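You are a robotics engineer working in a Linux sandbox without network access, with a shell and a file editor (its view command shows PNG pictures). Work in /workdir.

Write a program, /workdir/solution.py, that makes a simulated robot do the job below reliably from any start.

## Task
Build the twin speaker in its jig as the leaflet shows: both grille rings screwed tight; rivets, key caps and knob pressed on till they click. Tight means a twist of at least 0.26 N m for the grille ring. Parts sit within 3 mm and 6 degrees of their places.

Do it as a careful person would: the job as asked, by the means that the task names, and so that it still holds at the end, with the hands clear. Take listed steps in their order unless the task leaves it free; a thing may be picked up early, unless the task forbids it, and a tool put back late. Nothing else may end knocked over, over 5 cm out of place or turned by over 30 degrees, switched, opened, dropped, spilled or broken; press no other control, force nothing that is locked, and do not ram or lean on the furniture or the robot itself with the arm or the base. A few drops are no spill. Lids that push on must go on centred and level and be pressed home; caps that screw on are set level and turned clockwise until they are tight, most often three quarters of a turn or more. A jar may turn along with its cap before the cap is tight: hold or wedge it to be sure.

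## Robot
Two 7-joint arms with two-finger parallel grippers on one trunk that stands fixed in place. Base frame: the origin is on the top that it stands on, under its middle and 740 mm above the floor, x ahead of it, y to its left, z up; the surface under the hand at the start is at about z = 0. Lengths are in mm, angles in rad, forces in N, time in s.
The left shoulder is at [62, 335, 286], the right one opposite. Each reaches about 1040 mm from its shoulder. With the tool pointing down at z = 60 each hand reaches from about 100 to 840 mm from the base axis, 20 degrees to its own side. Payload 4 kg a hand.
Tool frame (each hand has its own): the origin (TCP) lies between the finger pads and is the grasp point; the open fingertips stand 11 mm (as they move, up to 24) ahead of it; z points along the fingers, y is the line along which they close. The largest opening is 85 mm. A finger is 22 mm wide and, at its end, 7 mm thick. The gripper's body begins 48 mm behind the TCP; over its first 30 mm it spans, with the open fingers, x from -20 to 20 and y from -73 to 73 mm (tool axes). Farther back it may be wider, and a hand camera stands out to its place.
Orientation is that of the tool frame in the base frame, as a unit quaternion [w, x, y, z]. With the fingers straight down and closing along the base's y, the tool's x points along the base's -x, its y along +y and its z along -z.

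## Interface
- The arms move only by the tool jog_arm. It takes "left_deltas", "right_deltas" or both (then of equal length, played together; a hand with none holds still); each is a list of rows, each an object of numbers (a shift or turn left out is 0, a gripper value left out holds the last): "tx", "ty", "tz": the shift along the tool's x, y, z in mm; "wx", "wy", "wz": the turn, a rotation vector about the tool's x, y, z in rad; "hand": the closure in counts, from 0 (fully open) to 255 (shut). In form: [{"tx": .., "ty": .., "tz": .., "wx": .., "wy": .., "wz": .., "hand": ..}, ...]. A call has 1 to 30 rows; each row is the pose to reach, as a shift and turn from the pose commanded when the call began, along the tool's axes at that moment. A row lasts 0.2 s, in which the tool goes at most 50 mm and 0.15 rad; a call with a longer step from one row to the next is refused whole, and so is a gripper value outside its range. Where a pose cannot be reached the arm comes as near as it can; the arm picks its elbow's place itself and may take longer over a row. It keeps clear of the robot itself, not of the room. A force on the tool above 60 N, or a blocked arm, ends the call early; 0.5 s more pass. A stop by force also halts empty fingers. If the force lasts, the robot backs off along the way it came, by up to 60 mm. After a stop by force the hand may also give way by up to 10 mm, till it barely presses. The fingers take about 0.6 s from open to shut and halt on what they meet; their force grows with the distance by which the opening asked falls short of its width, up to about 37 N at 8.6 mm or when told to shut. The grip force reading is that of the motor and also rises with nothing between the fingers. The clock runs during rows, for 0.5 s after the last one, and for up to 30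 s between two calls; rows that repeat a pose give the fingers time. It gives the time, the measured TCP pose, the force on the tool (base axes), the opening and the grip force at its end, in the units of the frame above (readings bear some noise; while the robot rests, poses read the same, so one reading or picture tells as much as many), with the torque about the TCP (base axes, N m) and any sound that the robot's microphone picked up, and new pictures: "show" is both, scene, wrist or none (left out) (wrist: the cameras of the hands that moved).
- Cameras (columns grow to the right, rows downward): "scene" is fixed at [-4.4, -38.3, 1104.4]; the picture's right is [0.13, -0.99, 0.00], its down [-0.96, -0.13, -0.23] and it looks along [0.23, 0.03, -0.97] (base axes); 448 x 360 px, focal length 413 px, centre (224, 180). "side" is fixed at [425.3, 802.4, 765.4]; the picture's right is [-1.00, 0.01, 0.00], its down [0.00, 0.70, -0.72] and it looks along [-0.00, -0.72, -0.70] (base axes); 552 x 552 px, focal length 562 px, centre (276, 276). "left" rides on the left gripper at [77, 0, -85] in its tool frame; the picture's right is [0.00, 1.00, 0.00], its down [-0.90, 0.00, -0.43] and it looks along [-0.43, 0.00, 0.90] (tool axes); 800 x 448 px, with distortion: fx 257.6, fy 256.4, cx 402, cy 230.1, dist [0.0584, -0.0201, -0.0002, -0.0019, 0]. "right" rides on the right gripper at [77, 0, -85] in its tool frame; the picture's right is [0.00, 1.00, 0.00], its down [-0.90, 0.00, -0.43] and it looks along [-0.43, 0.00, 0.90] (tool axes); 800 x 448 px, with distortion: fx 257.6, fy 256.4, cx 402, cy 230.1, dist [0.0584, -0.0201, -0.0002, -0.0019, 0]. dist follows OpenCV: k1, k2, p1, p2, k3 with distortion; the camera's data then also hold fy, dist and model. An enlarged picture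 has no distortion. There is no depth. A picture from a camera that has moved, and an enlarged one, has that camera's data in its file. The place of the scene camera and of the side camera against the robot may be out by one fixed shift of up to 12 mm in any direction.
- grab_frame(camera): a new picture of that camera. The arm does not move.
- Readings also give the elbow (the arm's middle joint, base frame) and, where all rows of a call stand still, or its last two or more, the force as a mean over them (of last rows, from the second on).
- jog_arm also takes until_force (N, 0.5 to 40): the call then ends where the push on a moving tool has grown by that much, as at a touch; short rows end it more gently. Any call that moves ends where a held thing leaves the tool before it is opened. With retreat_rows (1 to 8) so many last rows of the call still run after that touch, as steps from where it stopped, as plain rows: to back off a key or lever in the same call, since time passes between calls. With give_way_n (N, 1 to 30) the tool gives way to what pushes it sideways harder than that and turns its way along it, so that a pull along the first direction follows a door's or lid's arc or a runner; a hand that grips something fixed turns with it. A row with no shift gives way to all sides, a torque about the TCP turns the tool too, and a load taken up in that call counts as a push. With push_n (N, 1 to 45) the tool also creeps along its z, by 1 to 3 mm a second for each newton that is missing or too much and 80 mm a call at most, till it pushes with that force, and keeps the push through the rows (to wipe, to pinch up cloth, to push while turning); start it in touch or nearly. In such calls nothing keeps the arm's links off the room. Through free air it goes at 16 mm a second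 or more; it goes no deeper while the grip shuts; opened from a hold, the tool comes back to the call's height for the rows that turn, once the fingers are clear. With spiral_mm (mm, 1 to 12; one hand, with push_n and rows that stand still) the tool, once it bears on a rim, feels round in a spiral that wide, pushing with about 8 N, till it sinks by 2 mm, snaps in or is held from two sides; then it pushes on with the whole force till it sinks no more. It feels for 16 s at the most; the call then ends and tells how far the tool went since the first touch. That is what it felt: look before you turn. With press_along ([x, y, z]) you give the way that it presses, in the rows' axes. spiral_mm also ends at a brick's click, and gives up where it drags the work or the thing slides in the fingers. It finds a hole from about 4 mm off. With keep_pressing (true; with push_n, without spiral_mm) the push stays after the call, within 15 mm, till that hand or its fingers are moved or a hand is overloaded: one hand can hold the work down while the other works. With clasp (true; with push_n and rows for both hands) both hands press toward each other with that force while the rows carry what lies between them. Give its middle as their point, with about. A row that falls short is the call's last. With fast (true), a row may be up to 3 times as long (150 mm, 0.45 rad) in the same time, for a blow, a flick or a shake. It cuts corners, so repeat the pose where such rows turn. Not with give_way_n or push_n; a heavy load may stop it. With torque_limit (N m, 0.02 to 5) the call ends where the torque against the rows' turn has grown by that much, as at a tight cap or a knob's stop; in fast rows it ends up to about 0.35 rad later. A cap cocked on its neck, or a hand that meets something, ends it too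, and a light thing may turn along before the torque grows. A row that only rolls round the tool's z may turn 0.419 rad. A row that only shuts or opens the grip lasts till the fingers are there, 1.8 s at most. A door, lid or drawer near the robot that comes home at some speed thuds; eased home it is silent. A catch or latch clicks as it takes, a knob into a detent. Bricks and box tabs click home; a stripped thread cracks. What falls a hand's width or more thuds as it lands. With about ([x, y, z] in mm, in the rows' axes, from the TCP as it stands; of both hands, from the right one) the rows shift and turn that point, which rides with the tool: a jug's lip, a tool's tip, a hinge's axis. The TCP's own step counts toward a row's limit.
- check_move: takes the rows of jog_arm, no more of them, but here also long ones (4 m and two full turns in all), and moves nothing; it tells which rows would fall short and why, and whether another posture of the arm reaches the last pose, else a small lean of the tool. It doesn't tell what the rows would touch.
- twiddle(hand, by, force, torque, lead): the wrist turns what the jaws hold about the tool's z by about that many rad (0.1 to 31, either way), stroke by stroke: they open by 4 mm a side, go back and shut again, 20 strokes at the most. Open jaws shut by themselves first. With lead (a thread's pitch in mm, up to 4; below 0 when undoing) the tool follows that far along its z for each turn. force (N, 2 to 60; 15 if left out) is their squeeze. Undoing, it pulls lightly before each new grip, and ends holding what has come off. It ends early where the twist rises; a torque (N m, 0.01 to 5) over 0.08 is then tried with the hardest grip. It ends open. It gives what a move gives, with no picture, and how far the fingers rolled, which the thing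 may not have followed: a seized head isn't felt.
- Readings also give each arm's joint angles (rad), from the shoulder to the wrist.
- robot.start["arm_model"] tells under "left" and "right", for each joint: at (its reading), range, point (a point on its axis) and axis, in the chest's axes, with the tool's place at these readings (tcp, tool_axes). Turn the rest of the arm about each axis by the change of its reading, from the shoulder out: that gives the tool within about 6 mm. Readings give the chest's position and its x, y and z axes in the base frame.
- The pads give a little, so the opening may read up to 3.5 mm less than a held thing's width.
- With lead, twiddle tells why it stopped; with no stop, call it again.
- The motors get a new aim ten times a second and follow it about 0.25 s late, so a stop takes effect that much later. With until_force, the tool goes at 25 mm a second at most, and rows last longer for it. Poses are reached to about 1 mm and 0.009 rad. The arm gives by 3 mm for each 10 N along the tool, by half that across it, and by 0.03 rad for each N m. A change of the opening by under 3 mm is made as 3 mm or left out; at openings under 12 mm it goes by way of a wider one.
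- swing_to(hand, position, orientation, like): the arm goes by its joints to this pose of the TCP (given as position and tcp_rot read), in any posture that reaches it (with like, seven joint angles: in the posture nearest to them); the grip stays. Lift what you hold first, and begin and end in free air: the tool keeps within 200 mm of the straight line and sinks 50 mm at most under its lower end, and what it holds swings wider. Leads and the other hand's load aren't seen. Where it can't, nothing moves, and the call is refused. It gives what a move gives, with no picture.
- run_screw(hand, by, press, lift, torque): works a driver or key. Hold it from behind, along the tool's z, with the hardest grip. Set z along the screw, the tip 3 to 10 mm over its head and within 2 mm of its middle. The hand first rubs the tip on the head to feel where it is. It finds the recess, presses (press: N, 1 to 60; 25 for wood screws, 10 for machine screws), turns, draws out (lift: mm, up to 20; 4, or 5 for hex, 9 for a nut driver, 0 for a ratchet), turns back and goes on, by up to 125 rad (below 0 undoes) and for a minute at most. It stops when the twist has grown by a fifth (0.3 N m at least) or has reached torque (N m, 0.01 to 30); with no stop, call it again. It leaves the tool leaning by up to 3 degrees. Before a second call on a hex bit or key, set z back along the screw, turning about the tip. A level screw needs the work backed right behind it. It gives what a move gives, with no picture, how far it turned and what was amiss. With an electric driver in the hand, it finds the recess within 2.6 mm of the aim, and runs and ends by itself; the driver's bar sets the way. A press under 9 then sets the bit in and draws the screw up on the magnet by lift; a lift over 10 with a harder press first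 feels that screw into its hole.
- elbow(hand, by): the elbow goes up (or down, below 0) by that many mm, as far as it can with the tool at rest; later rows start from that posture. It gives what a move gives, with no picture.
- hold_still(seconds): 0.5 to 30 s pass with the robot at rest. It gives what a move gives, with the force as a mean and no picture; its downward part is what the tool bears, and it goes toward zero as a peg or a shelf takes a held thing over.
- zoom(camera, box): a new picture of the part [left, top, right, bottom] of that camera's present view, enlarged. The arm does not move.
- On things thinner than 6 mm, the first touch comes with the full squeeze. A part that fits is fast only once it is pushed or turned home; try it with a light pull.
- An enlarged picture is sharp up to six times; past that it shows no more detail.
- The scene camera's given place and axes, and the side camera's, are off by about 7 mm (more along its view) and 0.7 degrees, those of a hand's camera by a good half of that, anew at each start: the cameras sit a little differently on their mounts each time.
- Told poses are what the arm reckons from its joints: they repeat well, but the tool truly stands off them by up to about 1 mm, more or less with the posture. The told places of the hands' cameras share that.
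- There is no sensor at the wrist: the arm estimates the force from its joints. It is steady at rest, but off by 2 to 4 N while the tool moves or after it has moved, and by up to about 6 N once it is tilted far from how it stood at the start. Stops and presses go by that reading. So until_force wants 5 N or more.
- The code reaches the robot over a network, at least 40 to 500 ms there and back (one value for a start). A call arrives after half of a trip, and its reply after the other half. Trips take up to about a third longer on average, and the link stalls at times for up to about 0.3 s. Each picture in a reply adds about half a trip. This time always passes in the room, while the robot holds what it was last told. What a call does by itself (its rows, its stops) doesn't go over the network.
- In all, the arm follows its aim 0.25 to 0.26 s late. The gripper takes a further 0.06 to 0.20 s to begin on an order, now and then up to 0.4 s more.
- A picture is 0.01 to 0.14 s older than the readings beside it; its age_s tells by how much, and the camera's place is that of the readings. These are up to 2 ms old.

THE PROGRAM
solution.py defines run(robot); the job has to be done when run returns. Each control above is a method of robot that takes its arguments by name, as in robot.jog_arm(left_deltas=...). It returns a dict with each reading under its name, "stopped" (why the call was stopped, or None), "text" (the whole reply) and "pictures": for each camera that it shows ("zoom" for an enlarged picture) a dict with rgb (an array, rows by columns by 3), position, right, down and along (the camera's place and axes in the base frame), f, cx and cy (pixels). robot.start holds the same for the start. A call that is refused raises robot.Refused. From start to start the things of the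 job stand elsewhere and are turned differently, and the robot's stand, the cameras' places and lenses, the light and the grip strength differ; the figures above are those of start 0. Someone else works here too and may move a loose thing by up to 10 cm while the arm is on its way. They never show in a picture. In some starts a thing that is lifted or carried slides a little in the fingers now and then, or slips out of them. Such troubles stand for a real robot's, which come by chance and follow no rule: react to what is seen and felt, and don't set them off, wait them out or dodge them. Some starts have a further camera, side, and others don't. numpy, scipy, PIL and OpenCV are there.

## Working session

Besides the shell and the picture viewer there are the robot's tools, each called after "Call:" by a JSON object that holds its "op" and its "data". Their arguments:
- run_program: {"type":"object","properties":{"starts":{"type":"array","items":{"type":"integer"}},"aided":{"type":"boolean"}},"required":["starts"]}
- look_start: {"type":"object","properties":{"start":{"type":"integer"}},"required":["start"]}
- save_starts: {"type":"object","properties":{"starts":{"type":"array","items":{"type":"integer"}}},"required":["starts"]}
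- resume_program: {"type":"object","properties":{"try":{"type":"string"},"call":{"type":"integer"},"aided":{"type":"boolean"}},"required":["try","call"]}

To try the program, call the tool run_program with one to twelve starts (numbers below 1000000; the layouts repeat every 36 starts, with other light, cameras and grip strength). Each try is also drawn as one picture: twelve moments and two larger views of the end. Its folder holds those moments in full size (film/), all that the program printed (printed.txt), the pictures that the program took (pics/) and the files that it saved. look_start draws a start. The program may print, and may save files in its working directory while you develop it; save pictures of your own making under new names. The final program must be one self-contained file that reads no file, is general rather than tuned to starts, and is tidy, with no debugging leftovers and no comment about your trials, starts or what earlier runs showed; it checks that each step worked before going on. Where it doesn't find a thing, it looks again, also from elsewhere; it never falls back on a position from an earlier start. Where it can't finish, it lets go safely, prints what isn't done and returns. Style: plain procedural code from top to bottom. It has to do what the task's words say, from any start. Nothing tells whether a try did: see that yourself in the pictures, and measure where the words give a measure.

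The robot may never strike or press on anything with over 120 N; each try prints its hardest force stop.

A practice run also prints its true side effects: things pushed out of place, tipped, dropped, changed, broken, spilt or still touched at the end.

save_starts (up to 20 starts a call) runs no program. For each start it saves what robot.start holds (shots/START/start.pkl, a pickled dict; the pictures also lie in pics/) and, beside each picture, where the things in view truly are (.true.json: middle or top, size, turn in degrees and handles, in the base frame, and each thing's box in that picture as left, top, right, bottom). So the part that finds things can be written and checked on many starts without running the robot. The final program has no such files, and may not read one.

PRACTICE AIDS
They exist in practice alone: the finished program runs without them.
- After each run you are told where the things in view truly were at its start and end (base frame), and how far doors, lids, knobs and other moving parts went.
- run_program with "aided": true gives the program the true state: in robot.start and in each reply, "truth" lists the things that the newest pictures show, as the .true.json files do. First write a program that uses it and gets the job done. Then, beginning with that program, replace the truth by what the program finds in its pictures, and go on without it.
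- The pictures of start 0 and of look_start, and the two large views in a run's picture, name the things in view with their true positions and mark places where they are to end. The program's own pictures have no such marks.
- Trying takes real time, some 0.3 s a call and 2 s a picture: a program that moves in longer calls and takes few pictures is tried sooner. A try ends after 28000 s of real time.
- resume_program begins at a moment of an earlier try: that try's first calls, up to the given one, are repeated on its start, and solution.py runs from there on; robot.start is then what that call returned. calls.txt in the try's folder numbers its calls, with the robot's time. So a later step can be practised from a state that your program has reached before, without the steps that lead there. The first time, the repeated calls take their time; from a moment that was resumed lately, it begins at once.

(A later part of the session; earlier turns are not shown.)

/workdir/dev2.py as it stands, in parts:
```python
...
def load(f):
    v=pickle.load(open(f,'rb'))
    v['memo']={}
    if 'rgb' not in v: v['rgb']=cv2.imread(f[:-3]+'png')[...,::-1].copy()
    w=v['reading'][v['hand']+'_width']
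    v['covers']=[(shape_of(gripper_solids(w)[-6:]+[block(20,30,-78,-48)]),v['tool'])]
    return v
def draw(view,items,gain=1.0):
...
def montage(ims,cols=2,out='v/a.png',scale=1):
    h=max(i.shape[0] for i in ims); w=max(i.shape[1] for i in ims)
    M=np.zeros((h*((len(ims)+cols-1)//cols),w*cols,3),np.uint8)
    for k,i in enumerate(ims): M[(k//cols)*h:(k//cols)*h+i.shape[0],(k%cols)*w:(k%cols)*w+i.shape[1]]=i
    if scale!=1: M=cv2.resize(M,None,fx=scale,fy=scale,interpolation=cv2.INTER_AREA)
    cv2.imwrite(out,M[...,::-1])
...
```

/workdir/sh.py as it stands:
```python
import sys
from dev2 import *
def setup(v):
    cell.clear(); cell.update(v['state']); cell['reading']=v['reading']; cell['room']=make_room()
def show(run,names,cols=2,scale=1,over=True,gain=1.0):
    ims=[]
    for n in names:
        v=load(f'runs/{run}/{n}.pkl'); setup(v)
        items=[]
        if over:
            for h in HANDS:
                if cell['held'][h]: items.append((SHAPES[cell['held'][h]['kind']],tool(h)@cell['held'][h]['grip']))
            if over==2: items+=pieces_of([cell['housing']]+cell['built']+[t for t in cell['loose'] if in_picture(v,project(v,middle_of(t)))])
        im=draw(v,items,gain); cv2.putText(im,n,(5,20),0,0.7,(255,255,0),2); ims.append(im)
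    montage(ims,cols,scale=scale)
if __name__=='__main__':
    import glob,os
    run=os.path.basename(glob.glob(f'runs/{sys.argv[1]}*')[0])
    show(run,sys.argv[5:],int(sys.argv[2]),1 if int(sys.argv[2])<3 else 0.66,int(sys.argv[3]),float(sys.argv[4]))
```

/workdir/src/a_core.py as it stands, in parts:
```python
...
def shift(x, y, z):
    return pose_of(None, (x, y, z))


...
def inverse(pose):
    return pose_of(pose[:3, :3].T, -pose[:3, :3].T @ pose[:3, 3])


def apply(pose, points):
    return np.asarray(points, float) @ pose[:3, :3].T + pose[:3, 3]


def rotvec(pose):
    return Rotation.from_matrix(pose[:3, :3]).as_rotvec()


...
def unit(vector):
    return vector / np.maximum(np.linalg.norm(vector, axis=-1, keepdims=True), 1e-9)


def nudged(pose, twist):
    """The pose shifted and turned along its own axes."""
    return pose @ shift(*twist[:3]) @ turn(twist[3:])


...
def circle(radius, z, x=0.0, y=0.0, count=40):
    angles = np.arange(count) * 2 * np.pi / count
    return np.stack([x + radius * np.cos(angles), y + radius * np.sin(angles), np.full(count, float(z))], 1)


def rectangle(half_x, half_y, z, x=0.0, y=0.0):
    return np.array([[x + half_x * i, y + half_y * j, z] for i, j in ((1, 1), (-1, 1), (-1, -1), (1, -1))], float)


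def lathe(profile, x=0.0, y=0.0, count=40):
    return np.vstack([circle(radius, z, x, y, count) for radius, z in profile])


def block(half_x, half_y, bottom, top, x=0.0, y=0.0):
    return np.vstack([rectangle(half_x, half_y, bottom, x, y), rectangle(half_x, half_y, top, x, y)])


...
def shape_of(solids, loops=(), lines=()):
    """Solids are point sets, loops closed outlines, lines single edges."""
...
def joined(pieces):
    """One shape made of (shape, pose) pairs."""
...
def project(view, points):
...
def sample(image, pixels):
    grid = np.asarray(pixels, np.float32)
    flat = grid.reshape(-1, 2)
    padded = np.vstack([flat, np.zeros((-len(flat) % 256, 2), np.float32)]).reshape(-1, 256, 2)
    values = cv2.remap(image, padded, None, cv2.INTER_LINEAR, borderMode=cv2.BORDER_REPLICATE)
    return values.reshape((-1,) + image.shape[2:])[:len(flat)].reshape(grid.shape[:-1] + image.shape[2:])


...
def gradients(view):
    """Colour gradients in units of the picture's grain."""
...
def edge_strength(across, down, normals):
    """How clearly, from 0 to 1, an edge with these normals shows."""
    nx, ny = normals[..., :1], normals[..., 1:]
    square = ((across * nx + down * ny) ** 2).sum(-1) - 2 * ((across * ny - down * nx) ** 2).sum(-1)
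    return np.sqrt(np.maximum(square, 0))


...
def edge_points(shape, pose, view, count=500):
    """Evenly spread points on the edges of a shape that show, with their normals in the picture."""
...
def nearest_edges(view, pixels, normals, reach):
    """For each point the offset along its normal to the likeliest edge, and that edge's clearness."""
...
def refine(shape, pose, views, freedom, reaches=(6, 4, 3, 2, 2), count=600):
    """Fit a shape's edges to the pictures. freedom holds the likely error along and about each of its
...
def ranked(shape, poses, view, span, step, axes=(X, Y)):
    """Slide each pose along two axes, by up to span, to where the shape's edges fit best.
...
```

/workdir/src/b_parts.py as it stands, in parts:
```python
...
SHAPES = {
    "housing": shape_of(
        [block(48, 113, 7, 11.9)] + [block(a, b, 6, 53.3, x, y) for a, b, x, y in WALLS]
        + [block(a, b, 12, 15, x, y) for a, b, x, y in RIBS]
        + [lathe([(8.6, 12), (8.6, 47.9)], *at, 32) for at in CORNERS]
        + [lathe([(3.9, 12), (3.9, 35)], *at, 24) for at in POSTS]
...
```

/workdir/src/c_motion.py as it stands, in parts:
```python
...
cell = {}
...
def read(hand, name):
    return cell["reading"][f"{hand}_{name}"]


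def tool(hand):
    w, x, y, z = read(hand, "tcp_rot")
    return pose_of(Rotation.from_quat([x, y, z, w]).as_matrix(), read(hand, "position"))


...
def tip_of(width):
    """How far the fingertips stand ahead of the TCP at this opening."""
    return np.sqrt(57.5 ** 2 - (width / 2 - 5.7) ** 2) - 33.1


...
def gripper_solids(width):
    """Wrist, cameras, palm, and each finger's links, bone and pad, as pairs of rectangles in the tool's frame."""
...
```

View /workdir/v/a.png

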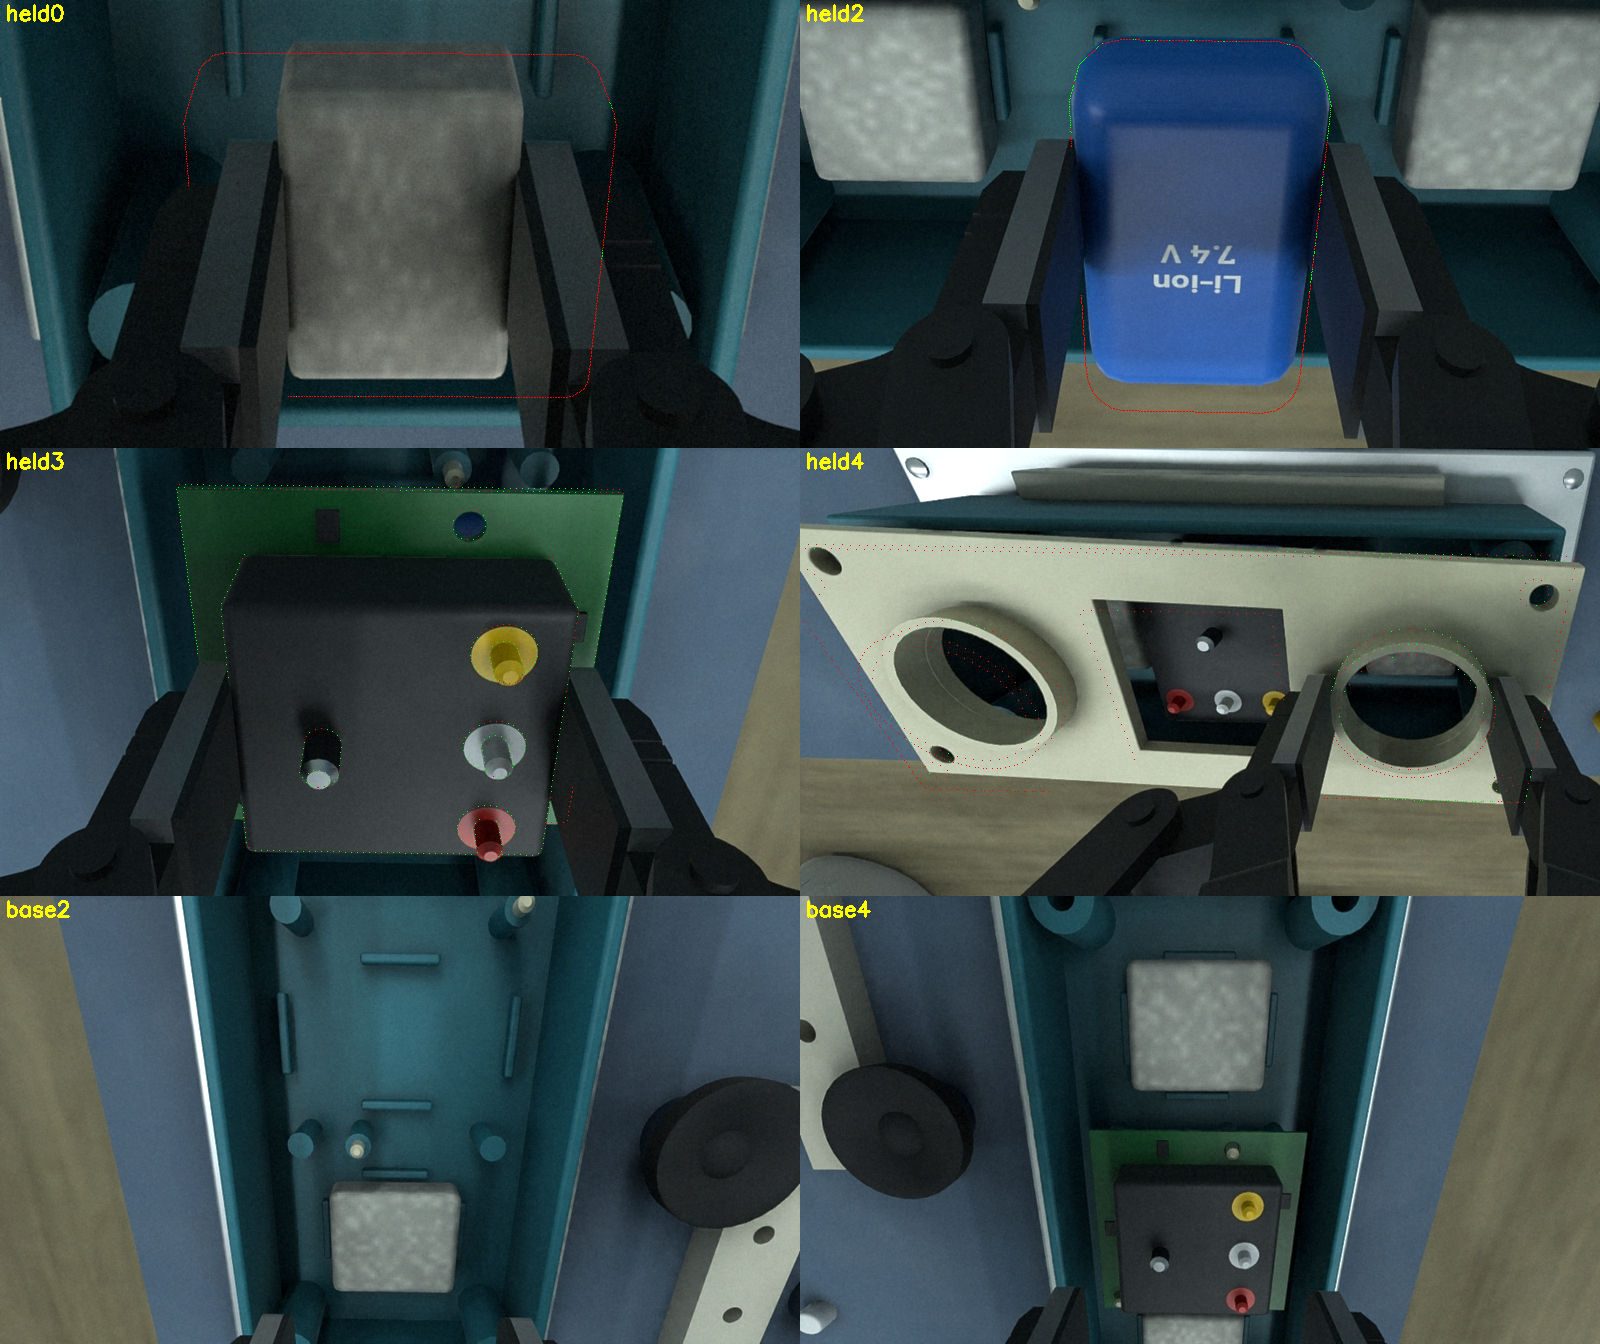

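```bash
cd /workdir && cat > t12.py <<'EOF'
from sh import *
ims=[]
for n in ['held2','held3','held4']:
    v=load(f'runs/015_start0/{n}.pkl'); setup(v); hand=v['hand']
    held=cell['held'][hand]
    v['covers']=[(shape_of(gripper_solids(read(hand,'width'))[6:]), tool(hand))]
    tip = shift(0, 0, tip_of(held["width"]) - 4)
    shape = joined([(SHAPES[held["kind"]], inverse(tip) @ held["grip"])])
    frame = tool(hand) @ tip
    t=time.time()
    starts=[nudged(frame,[0,0,z,a,b,0]) for z in (0,2,4) for a in (-0.1,-0.05,0,0.05,0.1) for b in np.arange(-0.25,0.26,0.05)]
    res=[]
    for sc,p in ranked(shape,starts,v,4,1,(frame[:3,0],frame[:3,1]))[:6]:
        pose,found=refine(shape,p,[v],[3,1,3,0.05,0.1,0.05],(8,6,4,3,2,2))
        res.append((found,pose)); d=inverse(frame)@pose
        print(n,round(sc,2),round(found,2),d[:3,3],1e3*rotvec(d))
    print(time.time()-t)
    ims.append(draw(v,[(shape,max(res,key=lambda r:r[0])[1])],1.2))
montage(ims)
EOF
python3 t12.py
```

```text
held2 0.61 0.98 [0.09 0.05 2.66] [-0.67 87.68  0.27]
held2 0.59 0.98 [0.08 0.05 2.66] [-3.15 87.57  0.32]
held2 0.59 0.98 [0.08 0.05 2.68] [ 2.31 87.35  0.31]
held2 0.58 0.98 [0.05 0.05 2.72] [ 2.54 86.71  0.51]
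held2 0.57 0.98 [0.06 0.05 2.7 ] [-3.28 86.95  0.37]
held2 0.55 0.98 [0.05 0.05 2.73] [ 4.86 86.47  0.46]
1.4141278266906738
held3 0.68 0.96 [-0.22  0.   -0.18] [1.17 2.62 1.83]
held3 0.61 0.96 [-0.22  0.   -0.18] [1.18 3.06 1.79]
held3 0.61 0.96 [-0.22  0.01 -0.18] [1.24 2.34 1.89]
held3 0.56 0.96 [-0.24  0.01 -0.16] [1.15 3.32 1.71]
held3 0.53 0.96 [-0.24  0.01 -0.15] [1.15 3.7  1.65]
held3 0.53 0.97 [-0.22  0.   -0.18] [0.57 2.73 1.46]
4.362314939498901
held4 0.37 0.47 [0.24 1.21 0.94] [-42.16 -15.37   9.25]
held4 0.35 0.51 [-0.74 -0.31  3.03] [-33.59 -41.41   7.87]
held4 0.34 0.42 [4.25 1.99 1.84] [ -3.04 -98.02  -3.86]
held4 0.34 0.54 [ 0.   -0.3   0.08] [-85.4   39.69   8.17]
held4 0.33 0.5 [ 4.08 -1.9   2.26] [ -48.67 -107.64   -8.25]
held4 0.33 0.45 [ 1.1  -1.64  0.26] [-93.91 137.92   0.82]
1.3873589038848877
```

View /workdir/v/a.png

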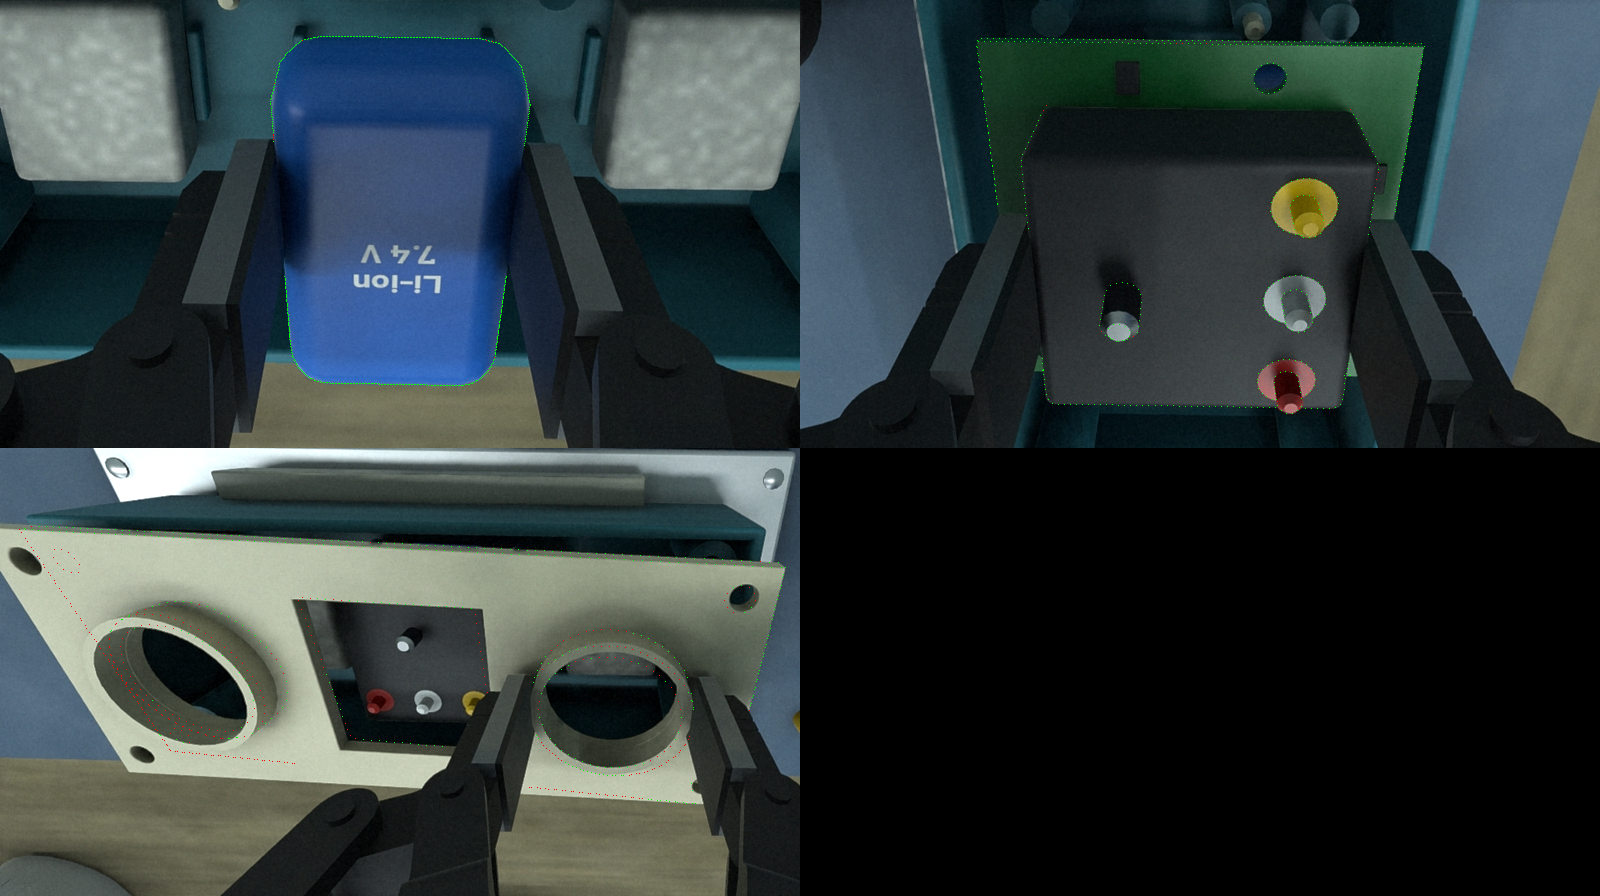

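```bash
cd /workdir && cat > pfit.py <<'EOF'
from sh import *
def pfit(fn,p0,groups,free=None,reaches=(8,6,5,4,3,3,2,2,2),prior=3.0):
    """groups: list of (pose, freedom, views). Fit params + poses"""
    names=list(p0); x=np.array([p0[k] for k in names],float); x0=x.copy(); poses=[g[0] for g in groups]
    for reach in reaches:
        shape=fn(**dict(zip(names,x))); alts=[fn(**dict(zip(names,x+1e-3*np.eye(len(x))[k])))['points'] for k in range(len(x))]
        R=[];G=[];W=[]
        for gi,(g,pose) in enumerate(zip(groups,poses)):
            for v in g[2]:
                P,N,(E,S)=edge_points(shape,pose,v,2500); uv=project(v,apply(pose,P)); gap,cl=nearest_edges(v,uv,N,reach)
                J=np.zeros((len(P),len(x)+6*len(groups)))
                for k,A in enumerate(alts): J[:,k]=((project(v,apply(pose,A[E[:,0]]*(1-S)+A[E[:,1]]*S))-uv)*N).sum(1)*1e3*prior
                for k in range(6): J[:,len(x)+6*gi+k]=((project(v,apply(nudged(pose,1e-3*np.eye(6)[k]),P))-uv)*N).sum(1)*1e3*g[1][k]
                R.append(J);G.append(gap);W.append(cl)
        R=np.vstack(R);G=np.concatenate(G);C=np.concatenate(W); st=np.zeros(R.shape[1])
        for _ in range(4):
            w=0.1*C/(1+((G-R@st)/(0.4*reach))**2)**2
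            b=R.T@(G*w); b[:len(x)]-=(x-x0)/prior
            st=np.linalg.solve(R.T@(R*w[:,None])+np.eye(len(st)),b)
        x+=st[:len(x)]*prior
        poses=[nudged(p,st[len(x)+6*i:len(x)+6*i+6]*np.array(groups[i][1])) for i,p in enumerate(poses)]
    print('found',np.mean((np.abs(G-R@st)<2)&(C>.15)),{k:round(v,2) for k,v in zip(names,x.tolist())})
    for g,p in zip(groups,poses): print('  ',p[:3,3],(inverse(g[0])@p)[:3,3],1e3*rotvec(inverse(g[0])@p))
    return fn(**dict(zip(names,x))),poses
def view(run,n):
    v=load(glob.glob(f'runs/{run}*/{n}.pkl')[0]); setup(v); h=v['hand']
    v['covers']=[(shape_of(gripper_solids(read(h,'width'))[6:]), tool(h))]
    return v
EOF
cat > t13.py <<'EOF'
from pfit import *
a=view('015','take4a'); b=view('015','take4b'); th=[t for t in cell['loose'] if t['kind']=='front panel'][0]
h=view('015','held4'); hp=tool('left')@cell['held']['left']['grip']
def panel(hx=45.4,hy=110.4,t=4,R=24.5,r=21,H=13,wx=28.5,wy=27.5,hr=3.95,cy=68,bx=36,by=101):
    cs=[(0,cy),(0,-cy)]; co=[(bx,by),(-bx,by),(-bx,-by),(bx,-by)]
    return shape_of([block(hx,hy,0,t)]+[lathe([(R,t),(R,H)],*at) for at in cs],[rectangle(hx,hy,t),rectangle(wx,wy,t)]+[circle(hr,t,*at,24) for at in co]+[circle(q,H,*at) for at in cs for q in (R,r)])
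p0=dict(hx=45.4,hy=110.4,t=4,R=24.5,r=21,H=13,wx=28.5,wy=27.5,hr=3.95,cy=68,bx=36,by=101)
shape,poses=pfit(panel,p0,[(th['pose'],[2,2,0,0,0,0.02],[a,b])],reaches=(10,10,8,8,6,5,4,3,3,2,2))
ims=[draw(v,[(shape,poses[0])],1.0) for v in (a,b)]
held=cell['held']['left']; tip = shift(0, 0, tip_of(held["width"]) - 4)
sh2 = joined([(shape, inverse(tip) @ held["grip"])]); frame=tool('left')@tip
starts=[nudged(frame,[0,0,z,a_,b_,0]) for z in (0,2,4) for a_ in (-0.1,-0.05,0,0.05,0.1) for b_ in np.arange(-0.2,0.21,0.05)]
res=[]
for sc,p in ranked(sh2,starts,h,4,1,(frame[:3,0],frame[:3,1]))[:6]:
    pose,found=refine(sh2,p,[h],[3,1,3,0.05,0.1,0.05],(10,8,6,4,3,2,2))
    res.append((found,pose)); d=inverse(frame)@pose
    print(round(sc,2),round(found,2),d[:3,3],1e3*rotvec(d))
ims.append(draw(h,[(sh2,max(res,key=lambda r:r[0])[1])],1.0))
montage(ims)
EOF
python3 t13.py
```

```text
found 0.9259868421052632 {'hx': 45.53, 'hy': 110.94, 't': 3.55, 'R': 24.49, 'r': 21.47, 'H': 11.68, 'wx': 28.71, 'wy': 27.72, 'hr': 4.02, 'cy': 66.42, 'bx': 36.2, 'by': 101.64}
   [546.3  371.43   0.  ] [-0.   -0.17  0.  ] [ 0.    0.   -0.56]
0.35 0.87 [-1.08  1.5   1.17] [-12.81  -5.19  31.98]
0.35 0.41 [-1.41  1.14  2.  ] [-97.67 -13.63   6.51]
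0.34 0.49 [ 4.37  2.6  -0.37] [-17.81 -28.37  -5.52]
0.34 0.43 [ 3.5 -0.1  3.3] [ -6.6  -28.06  -4.7 ]
0.34 0.46 [-0.5   0.79  0.52] [-103.36   -0.8     1.65]
0.33 0.51 [ 4.26  2.24 -0.07] [-17.42 -28.68  -5.83]
```

View /workdir/v/a.png

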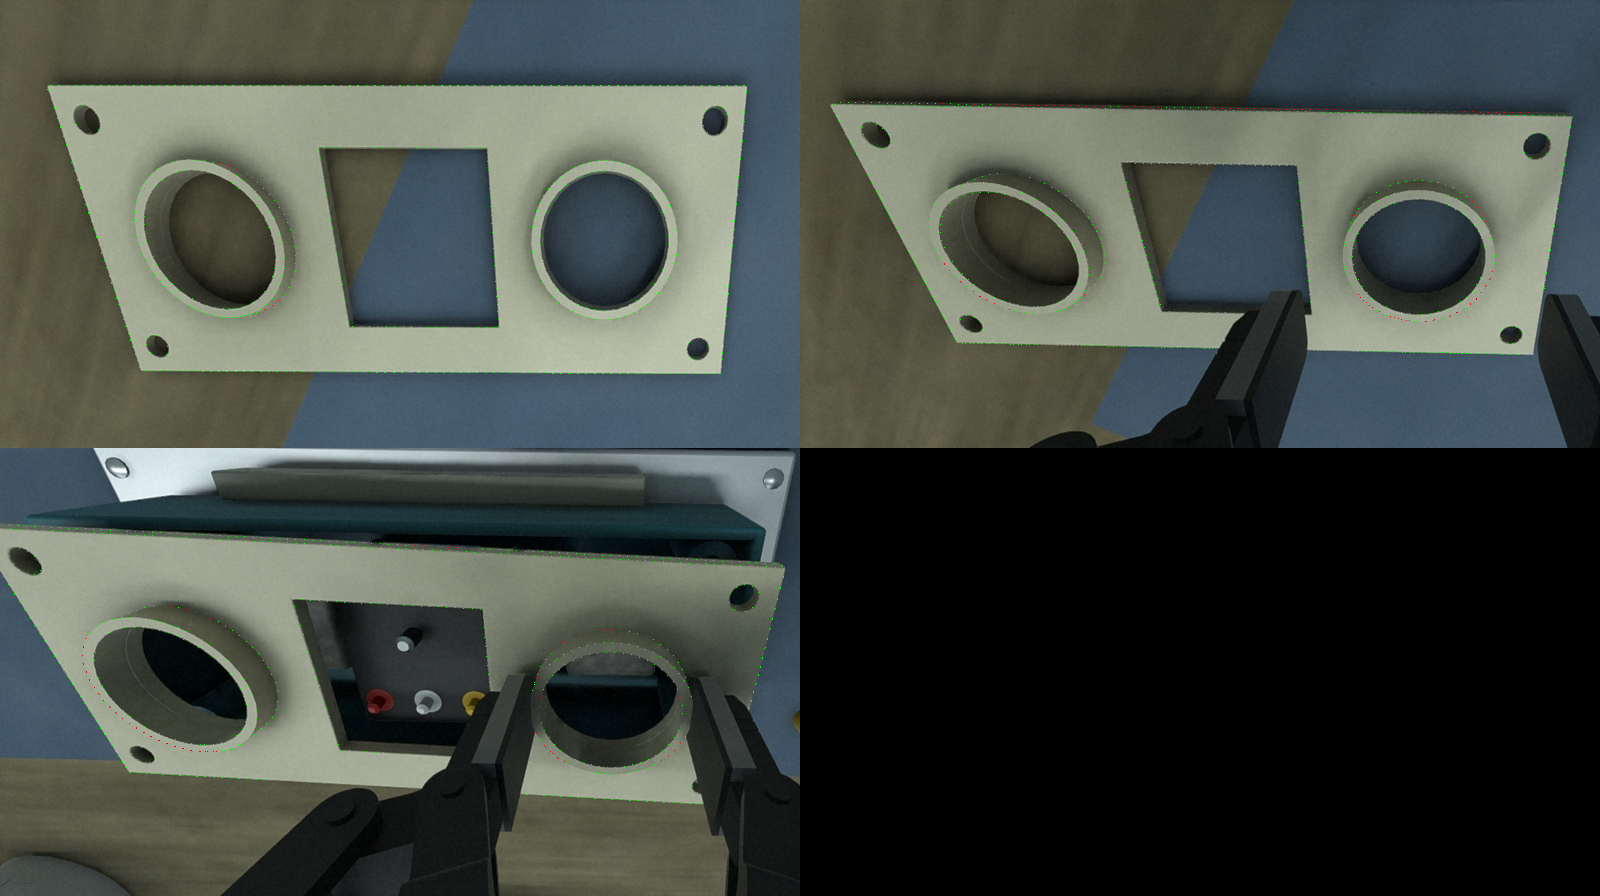

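```bash
cd /workdir && cat > t13.py <<'EOF'
from pfit import *
a=view('015','take4a'); b=view('015','take4b'); th=[t for t in cell['loose'] if t['kind']=='front panel'][0]
c=view('015','base5'); pp=[t for t in cell['built'] if t['kind']=='front panel'][0]['pose']
h=view('015','held4'); hp=tool('left')@cell['held']['left']['grip']
def panel(hx,hy,t,R,r,H,wx,wy,hr,cy,bx,by,Rt):
    cs=[(0,cy),(0,-cy)]; co=[(bx,by),(-bx,by),(-bx,-by),(bx,-by)]
    return shape_of([block(hx,hy,0,t)]+[lathe([(R,t),(Rt,H)],*at) for at in cs],[rectangle(hx,hy,t),rectangle(wx,wy,t)]+[circle(hr,t,*at,24) for at in co]+[circle(q,H,*at) for at in cs for q in (Rt,r)])
p0=dict(hx=45.5,hy=110.7,t=4,R=24.3,r=20.5,H=13,wx=28.5,wy=27.5,hr=3.95,cy=66,bx=36,by=101,Rt=24)
held=cell['held']['left']; tip = shift(0, 0, tip_of(held["width"]) - 4)
hp=nudged(tool('left')@tip,[-1.08,1.5,1.17,-.0128,-.005,.032])@inverse(tip)@held['grip']
shape,poses=pfit(panel,p0,[(th['pose'],[2,2,0,0,0,0.02],[a,b]),(hp,[2,2,2,.02,.02,.02],[h]),(pp,[2,2,2,0,0,.02],[c])],reaches=(6,5,4,3,3,2,2))
ims=[draw(v,[(shape,p)],1.0) for v,p in zip((a,b,h,c),[poses[0]]+poses)]
montage(ims)
cv2.imwrite('v/b.png',cv2.resize(np.hstack([b['rgb'][150:350,100:330],h['rgb'][140:340,70:300]])[...,::-1],None,fx=3.4,fy=3.4,interpolation=cv2.INTER_CUBIC))
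print((inverse(tool('left'))@poses[1])[:3], held['grip'][:3])
EOF
python3 t13.py
```

```text
found 0.8983748886910062 {'hx': 45.5, 'hy': 110.93, 't': 3.57, 'R': 24.46, 'r': 21.46, 'H': 11.73, 'wx': 28.72, 'wy': 27.72, 'hr': 4.01, 'cy': 66.43, 'bx': 36.2, 'by': 101.63, 'Rt': 24.49}
   [546.3  371.42   0.  ] [-0.02 -0.16  0.  ] [ 0.    0.   -0.56]
   [311.2  -12.17  67.24] [ 0.01  0.03 -0.04] [-0.25 -0.62 -0.19]
   [309.26  -9.51  48.78] [-0.88  0.49  1.19] [0.   0.   0.99]
[[ -1.    -0.04   0.01   0.96]
 [ -0.04   1.    -0.01 -66.27]
 [ -0.01  -0.01  -1.    28.49]] [[ -1.    -0.     0.    -0.07]
 [ -0.     1.    -0.   -67.95]
 [ -0.    -0.    -1.    26.41]]
```

View /workdir/v/a.png

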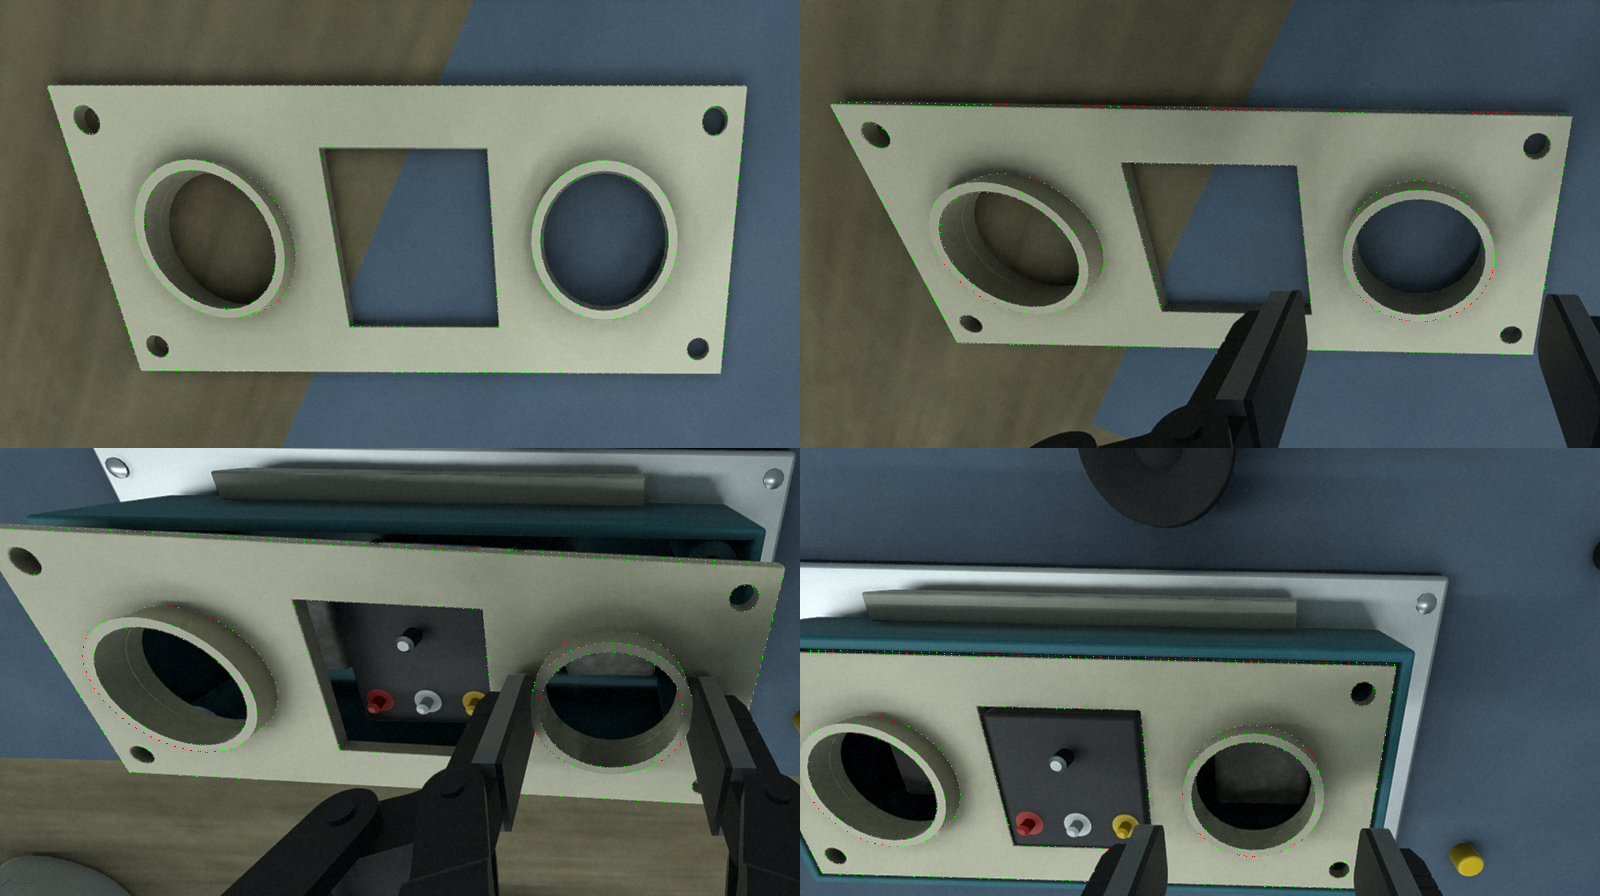

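```bash
cd /workdir && cat >> t13.py <<'EOF'
vs=list(zip((a,b,h,c),[poses[0]]+poses))
res=[]
for H in np.arange(9,15,0.5):
  for cy in np.arange(65,69.1,0.5):
    sc={}
    for R in np.arange(19,26,0.25):
        s=0
        for v,p in vs:
            for sg in (1,-1):
                P=apply(p,circle(R,H,0,sg*cy,90)); uv=project(v,P); T=unit(np.roll(uv,-1,0)-np.roll(uv,1,0)); N=T[:,::-1]*[1,-1]
                st=edge_strength(*(sample(g,uv) for g in gradients(v)),N); s+=np.mean(st/(st+10))
        sc[R]=s/8
    r=max((k for k in sc if k<22.3),key=sc.get); R=max((k for k in sc if k>22.6),key=sc.get)
    res.append((round(sc[r]+sc[R],3),H,cy,r,R,round(sc[r],2),round(sc[R],2)))
for r in sorted(res)[::-1][:8]: print(np.array(r))
EOF
python3 t13.py | tail -8
```

```text
[ 1.25 11.5  66.5  21.5  24.5   0.78  0.47]
[ 1.23 12.   66.5  21.5  24.5   0.78  0.45]
[ 1.19 12.   66.   21.5  24.5   0.76  0.43]
[ 1.17 11.5  67.   21.5  24.5   0.75  0.41]
[ 1.14 11.   67.   21.5  24.5   0.73  0.41]
[ 1.14 11.   66.5  21.5  24.5   0.72  0.43]
[ 1.13 11.5  66.   21.5  24.5   0.72  0.41]
[ 1.13 12.5  66.   21.25 24.5   0.73  0.4 ]
```

View /workdir/v/b.png

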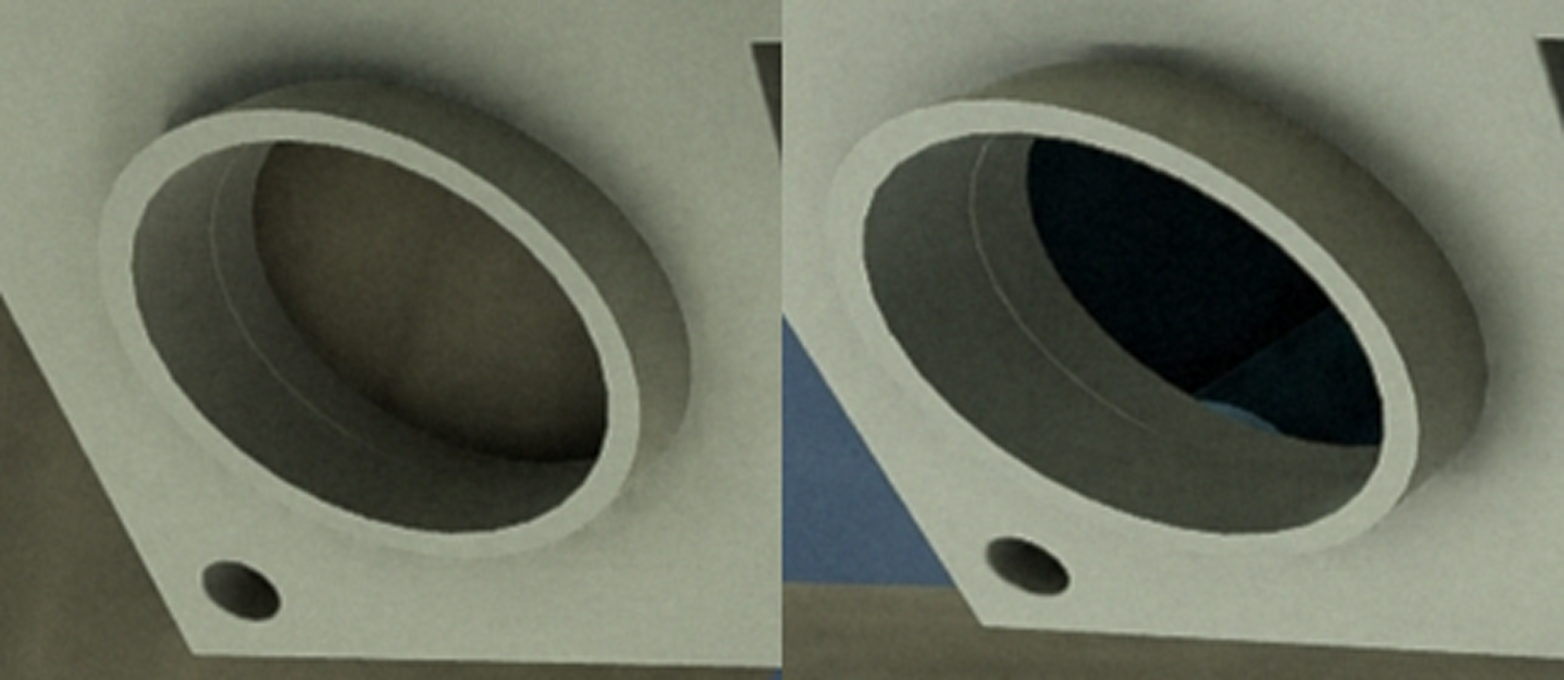

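```bash
cd /workdir && python3 - <<'EOF'
s=open('t13.py').read().split('vs=list')[0]
s=s.replace("def panel(hx,hy,t,R,r,H,wx,wy,hr,cy,bx,by,Rt):","def panel(hx,hy,R,r,H,wx,wy,hr,cy,t=5,bx=36,by=101):\n    Rt=R")
s=s.replace("p0=dict(hx=45.5,hy=110.7,t=4,R=24.3,r=20.5,H=13,wx=28.5,wy=27.5,hr=3.95,cy=66,bx=36,by=101,Rt=24)","p0=dict(hx=45.3,hy=110.3,R=24.3,r=21.3,H=13,wx=28.5,wy=27.5,hr=3.95,cy=66)")
s=s.replace("[2,2,0,0,0,0.02]","[2,2,1,0,0,0.02]")
open('t13.py','w').write(s)
EOF
python3 t13.py
```

```text
found 0.9042742653606411 {'hx': 45.51, 'hy': 110.91, 'R': 24.48, 'r': 21.46, 'H': 13.16, 'wx': 28.72, 'wy': 27.72, 'hr': 3.77, 'cy': 66.41}
   [546.29 371.41  -1.41] [-0.02 -0.15 -1.41] [ 0.    0.   -0.53]
   [311.24 -12.21  65.85] [-0.03  0.04 -1.43] [-0.11 -0.47  0.04]
   [309.3   -9.53  47.39] [-0.84  0.47 -0.2 ] [0.   0.   1.05]
[[ -1.    -0.04   0.01   0.98]
 [ -0.04   1.    -0.01 -66.23]
 [ -0.01  -0.01  -1.    29.88]] [[ -1.    -0.     0.    -0.07]
 [ -0.     1.    -0.   -67.95]
 [ -0.    -0.    -1.    26.41]]
```

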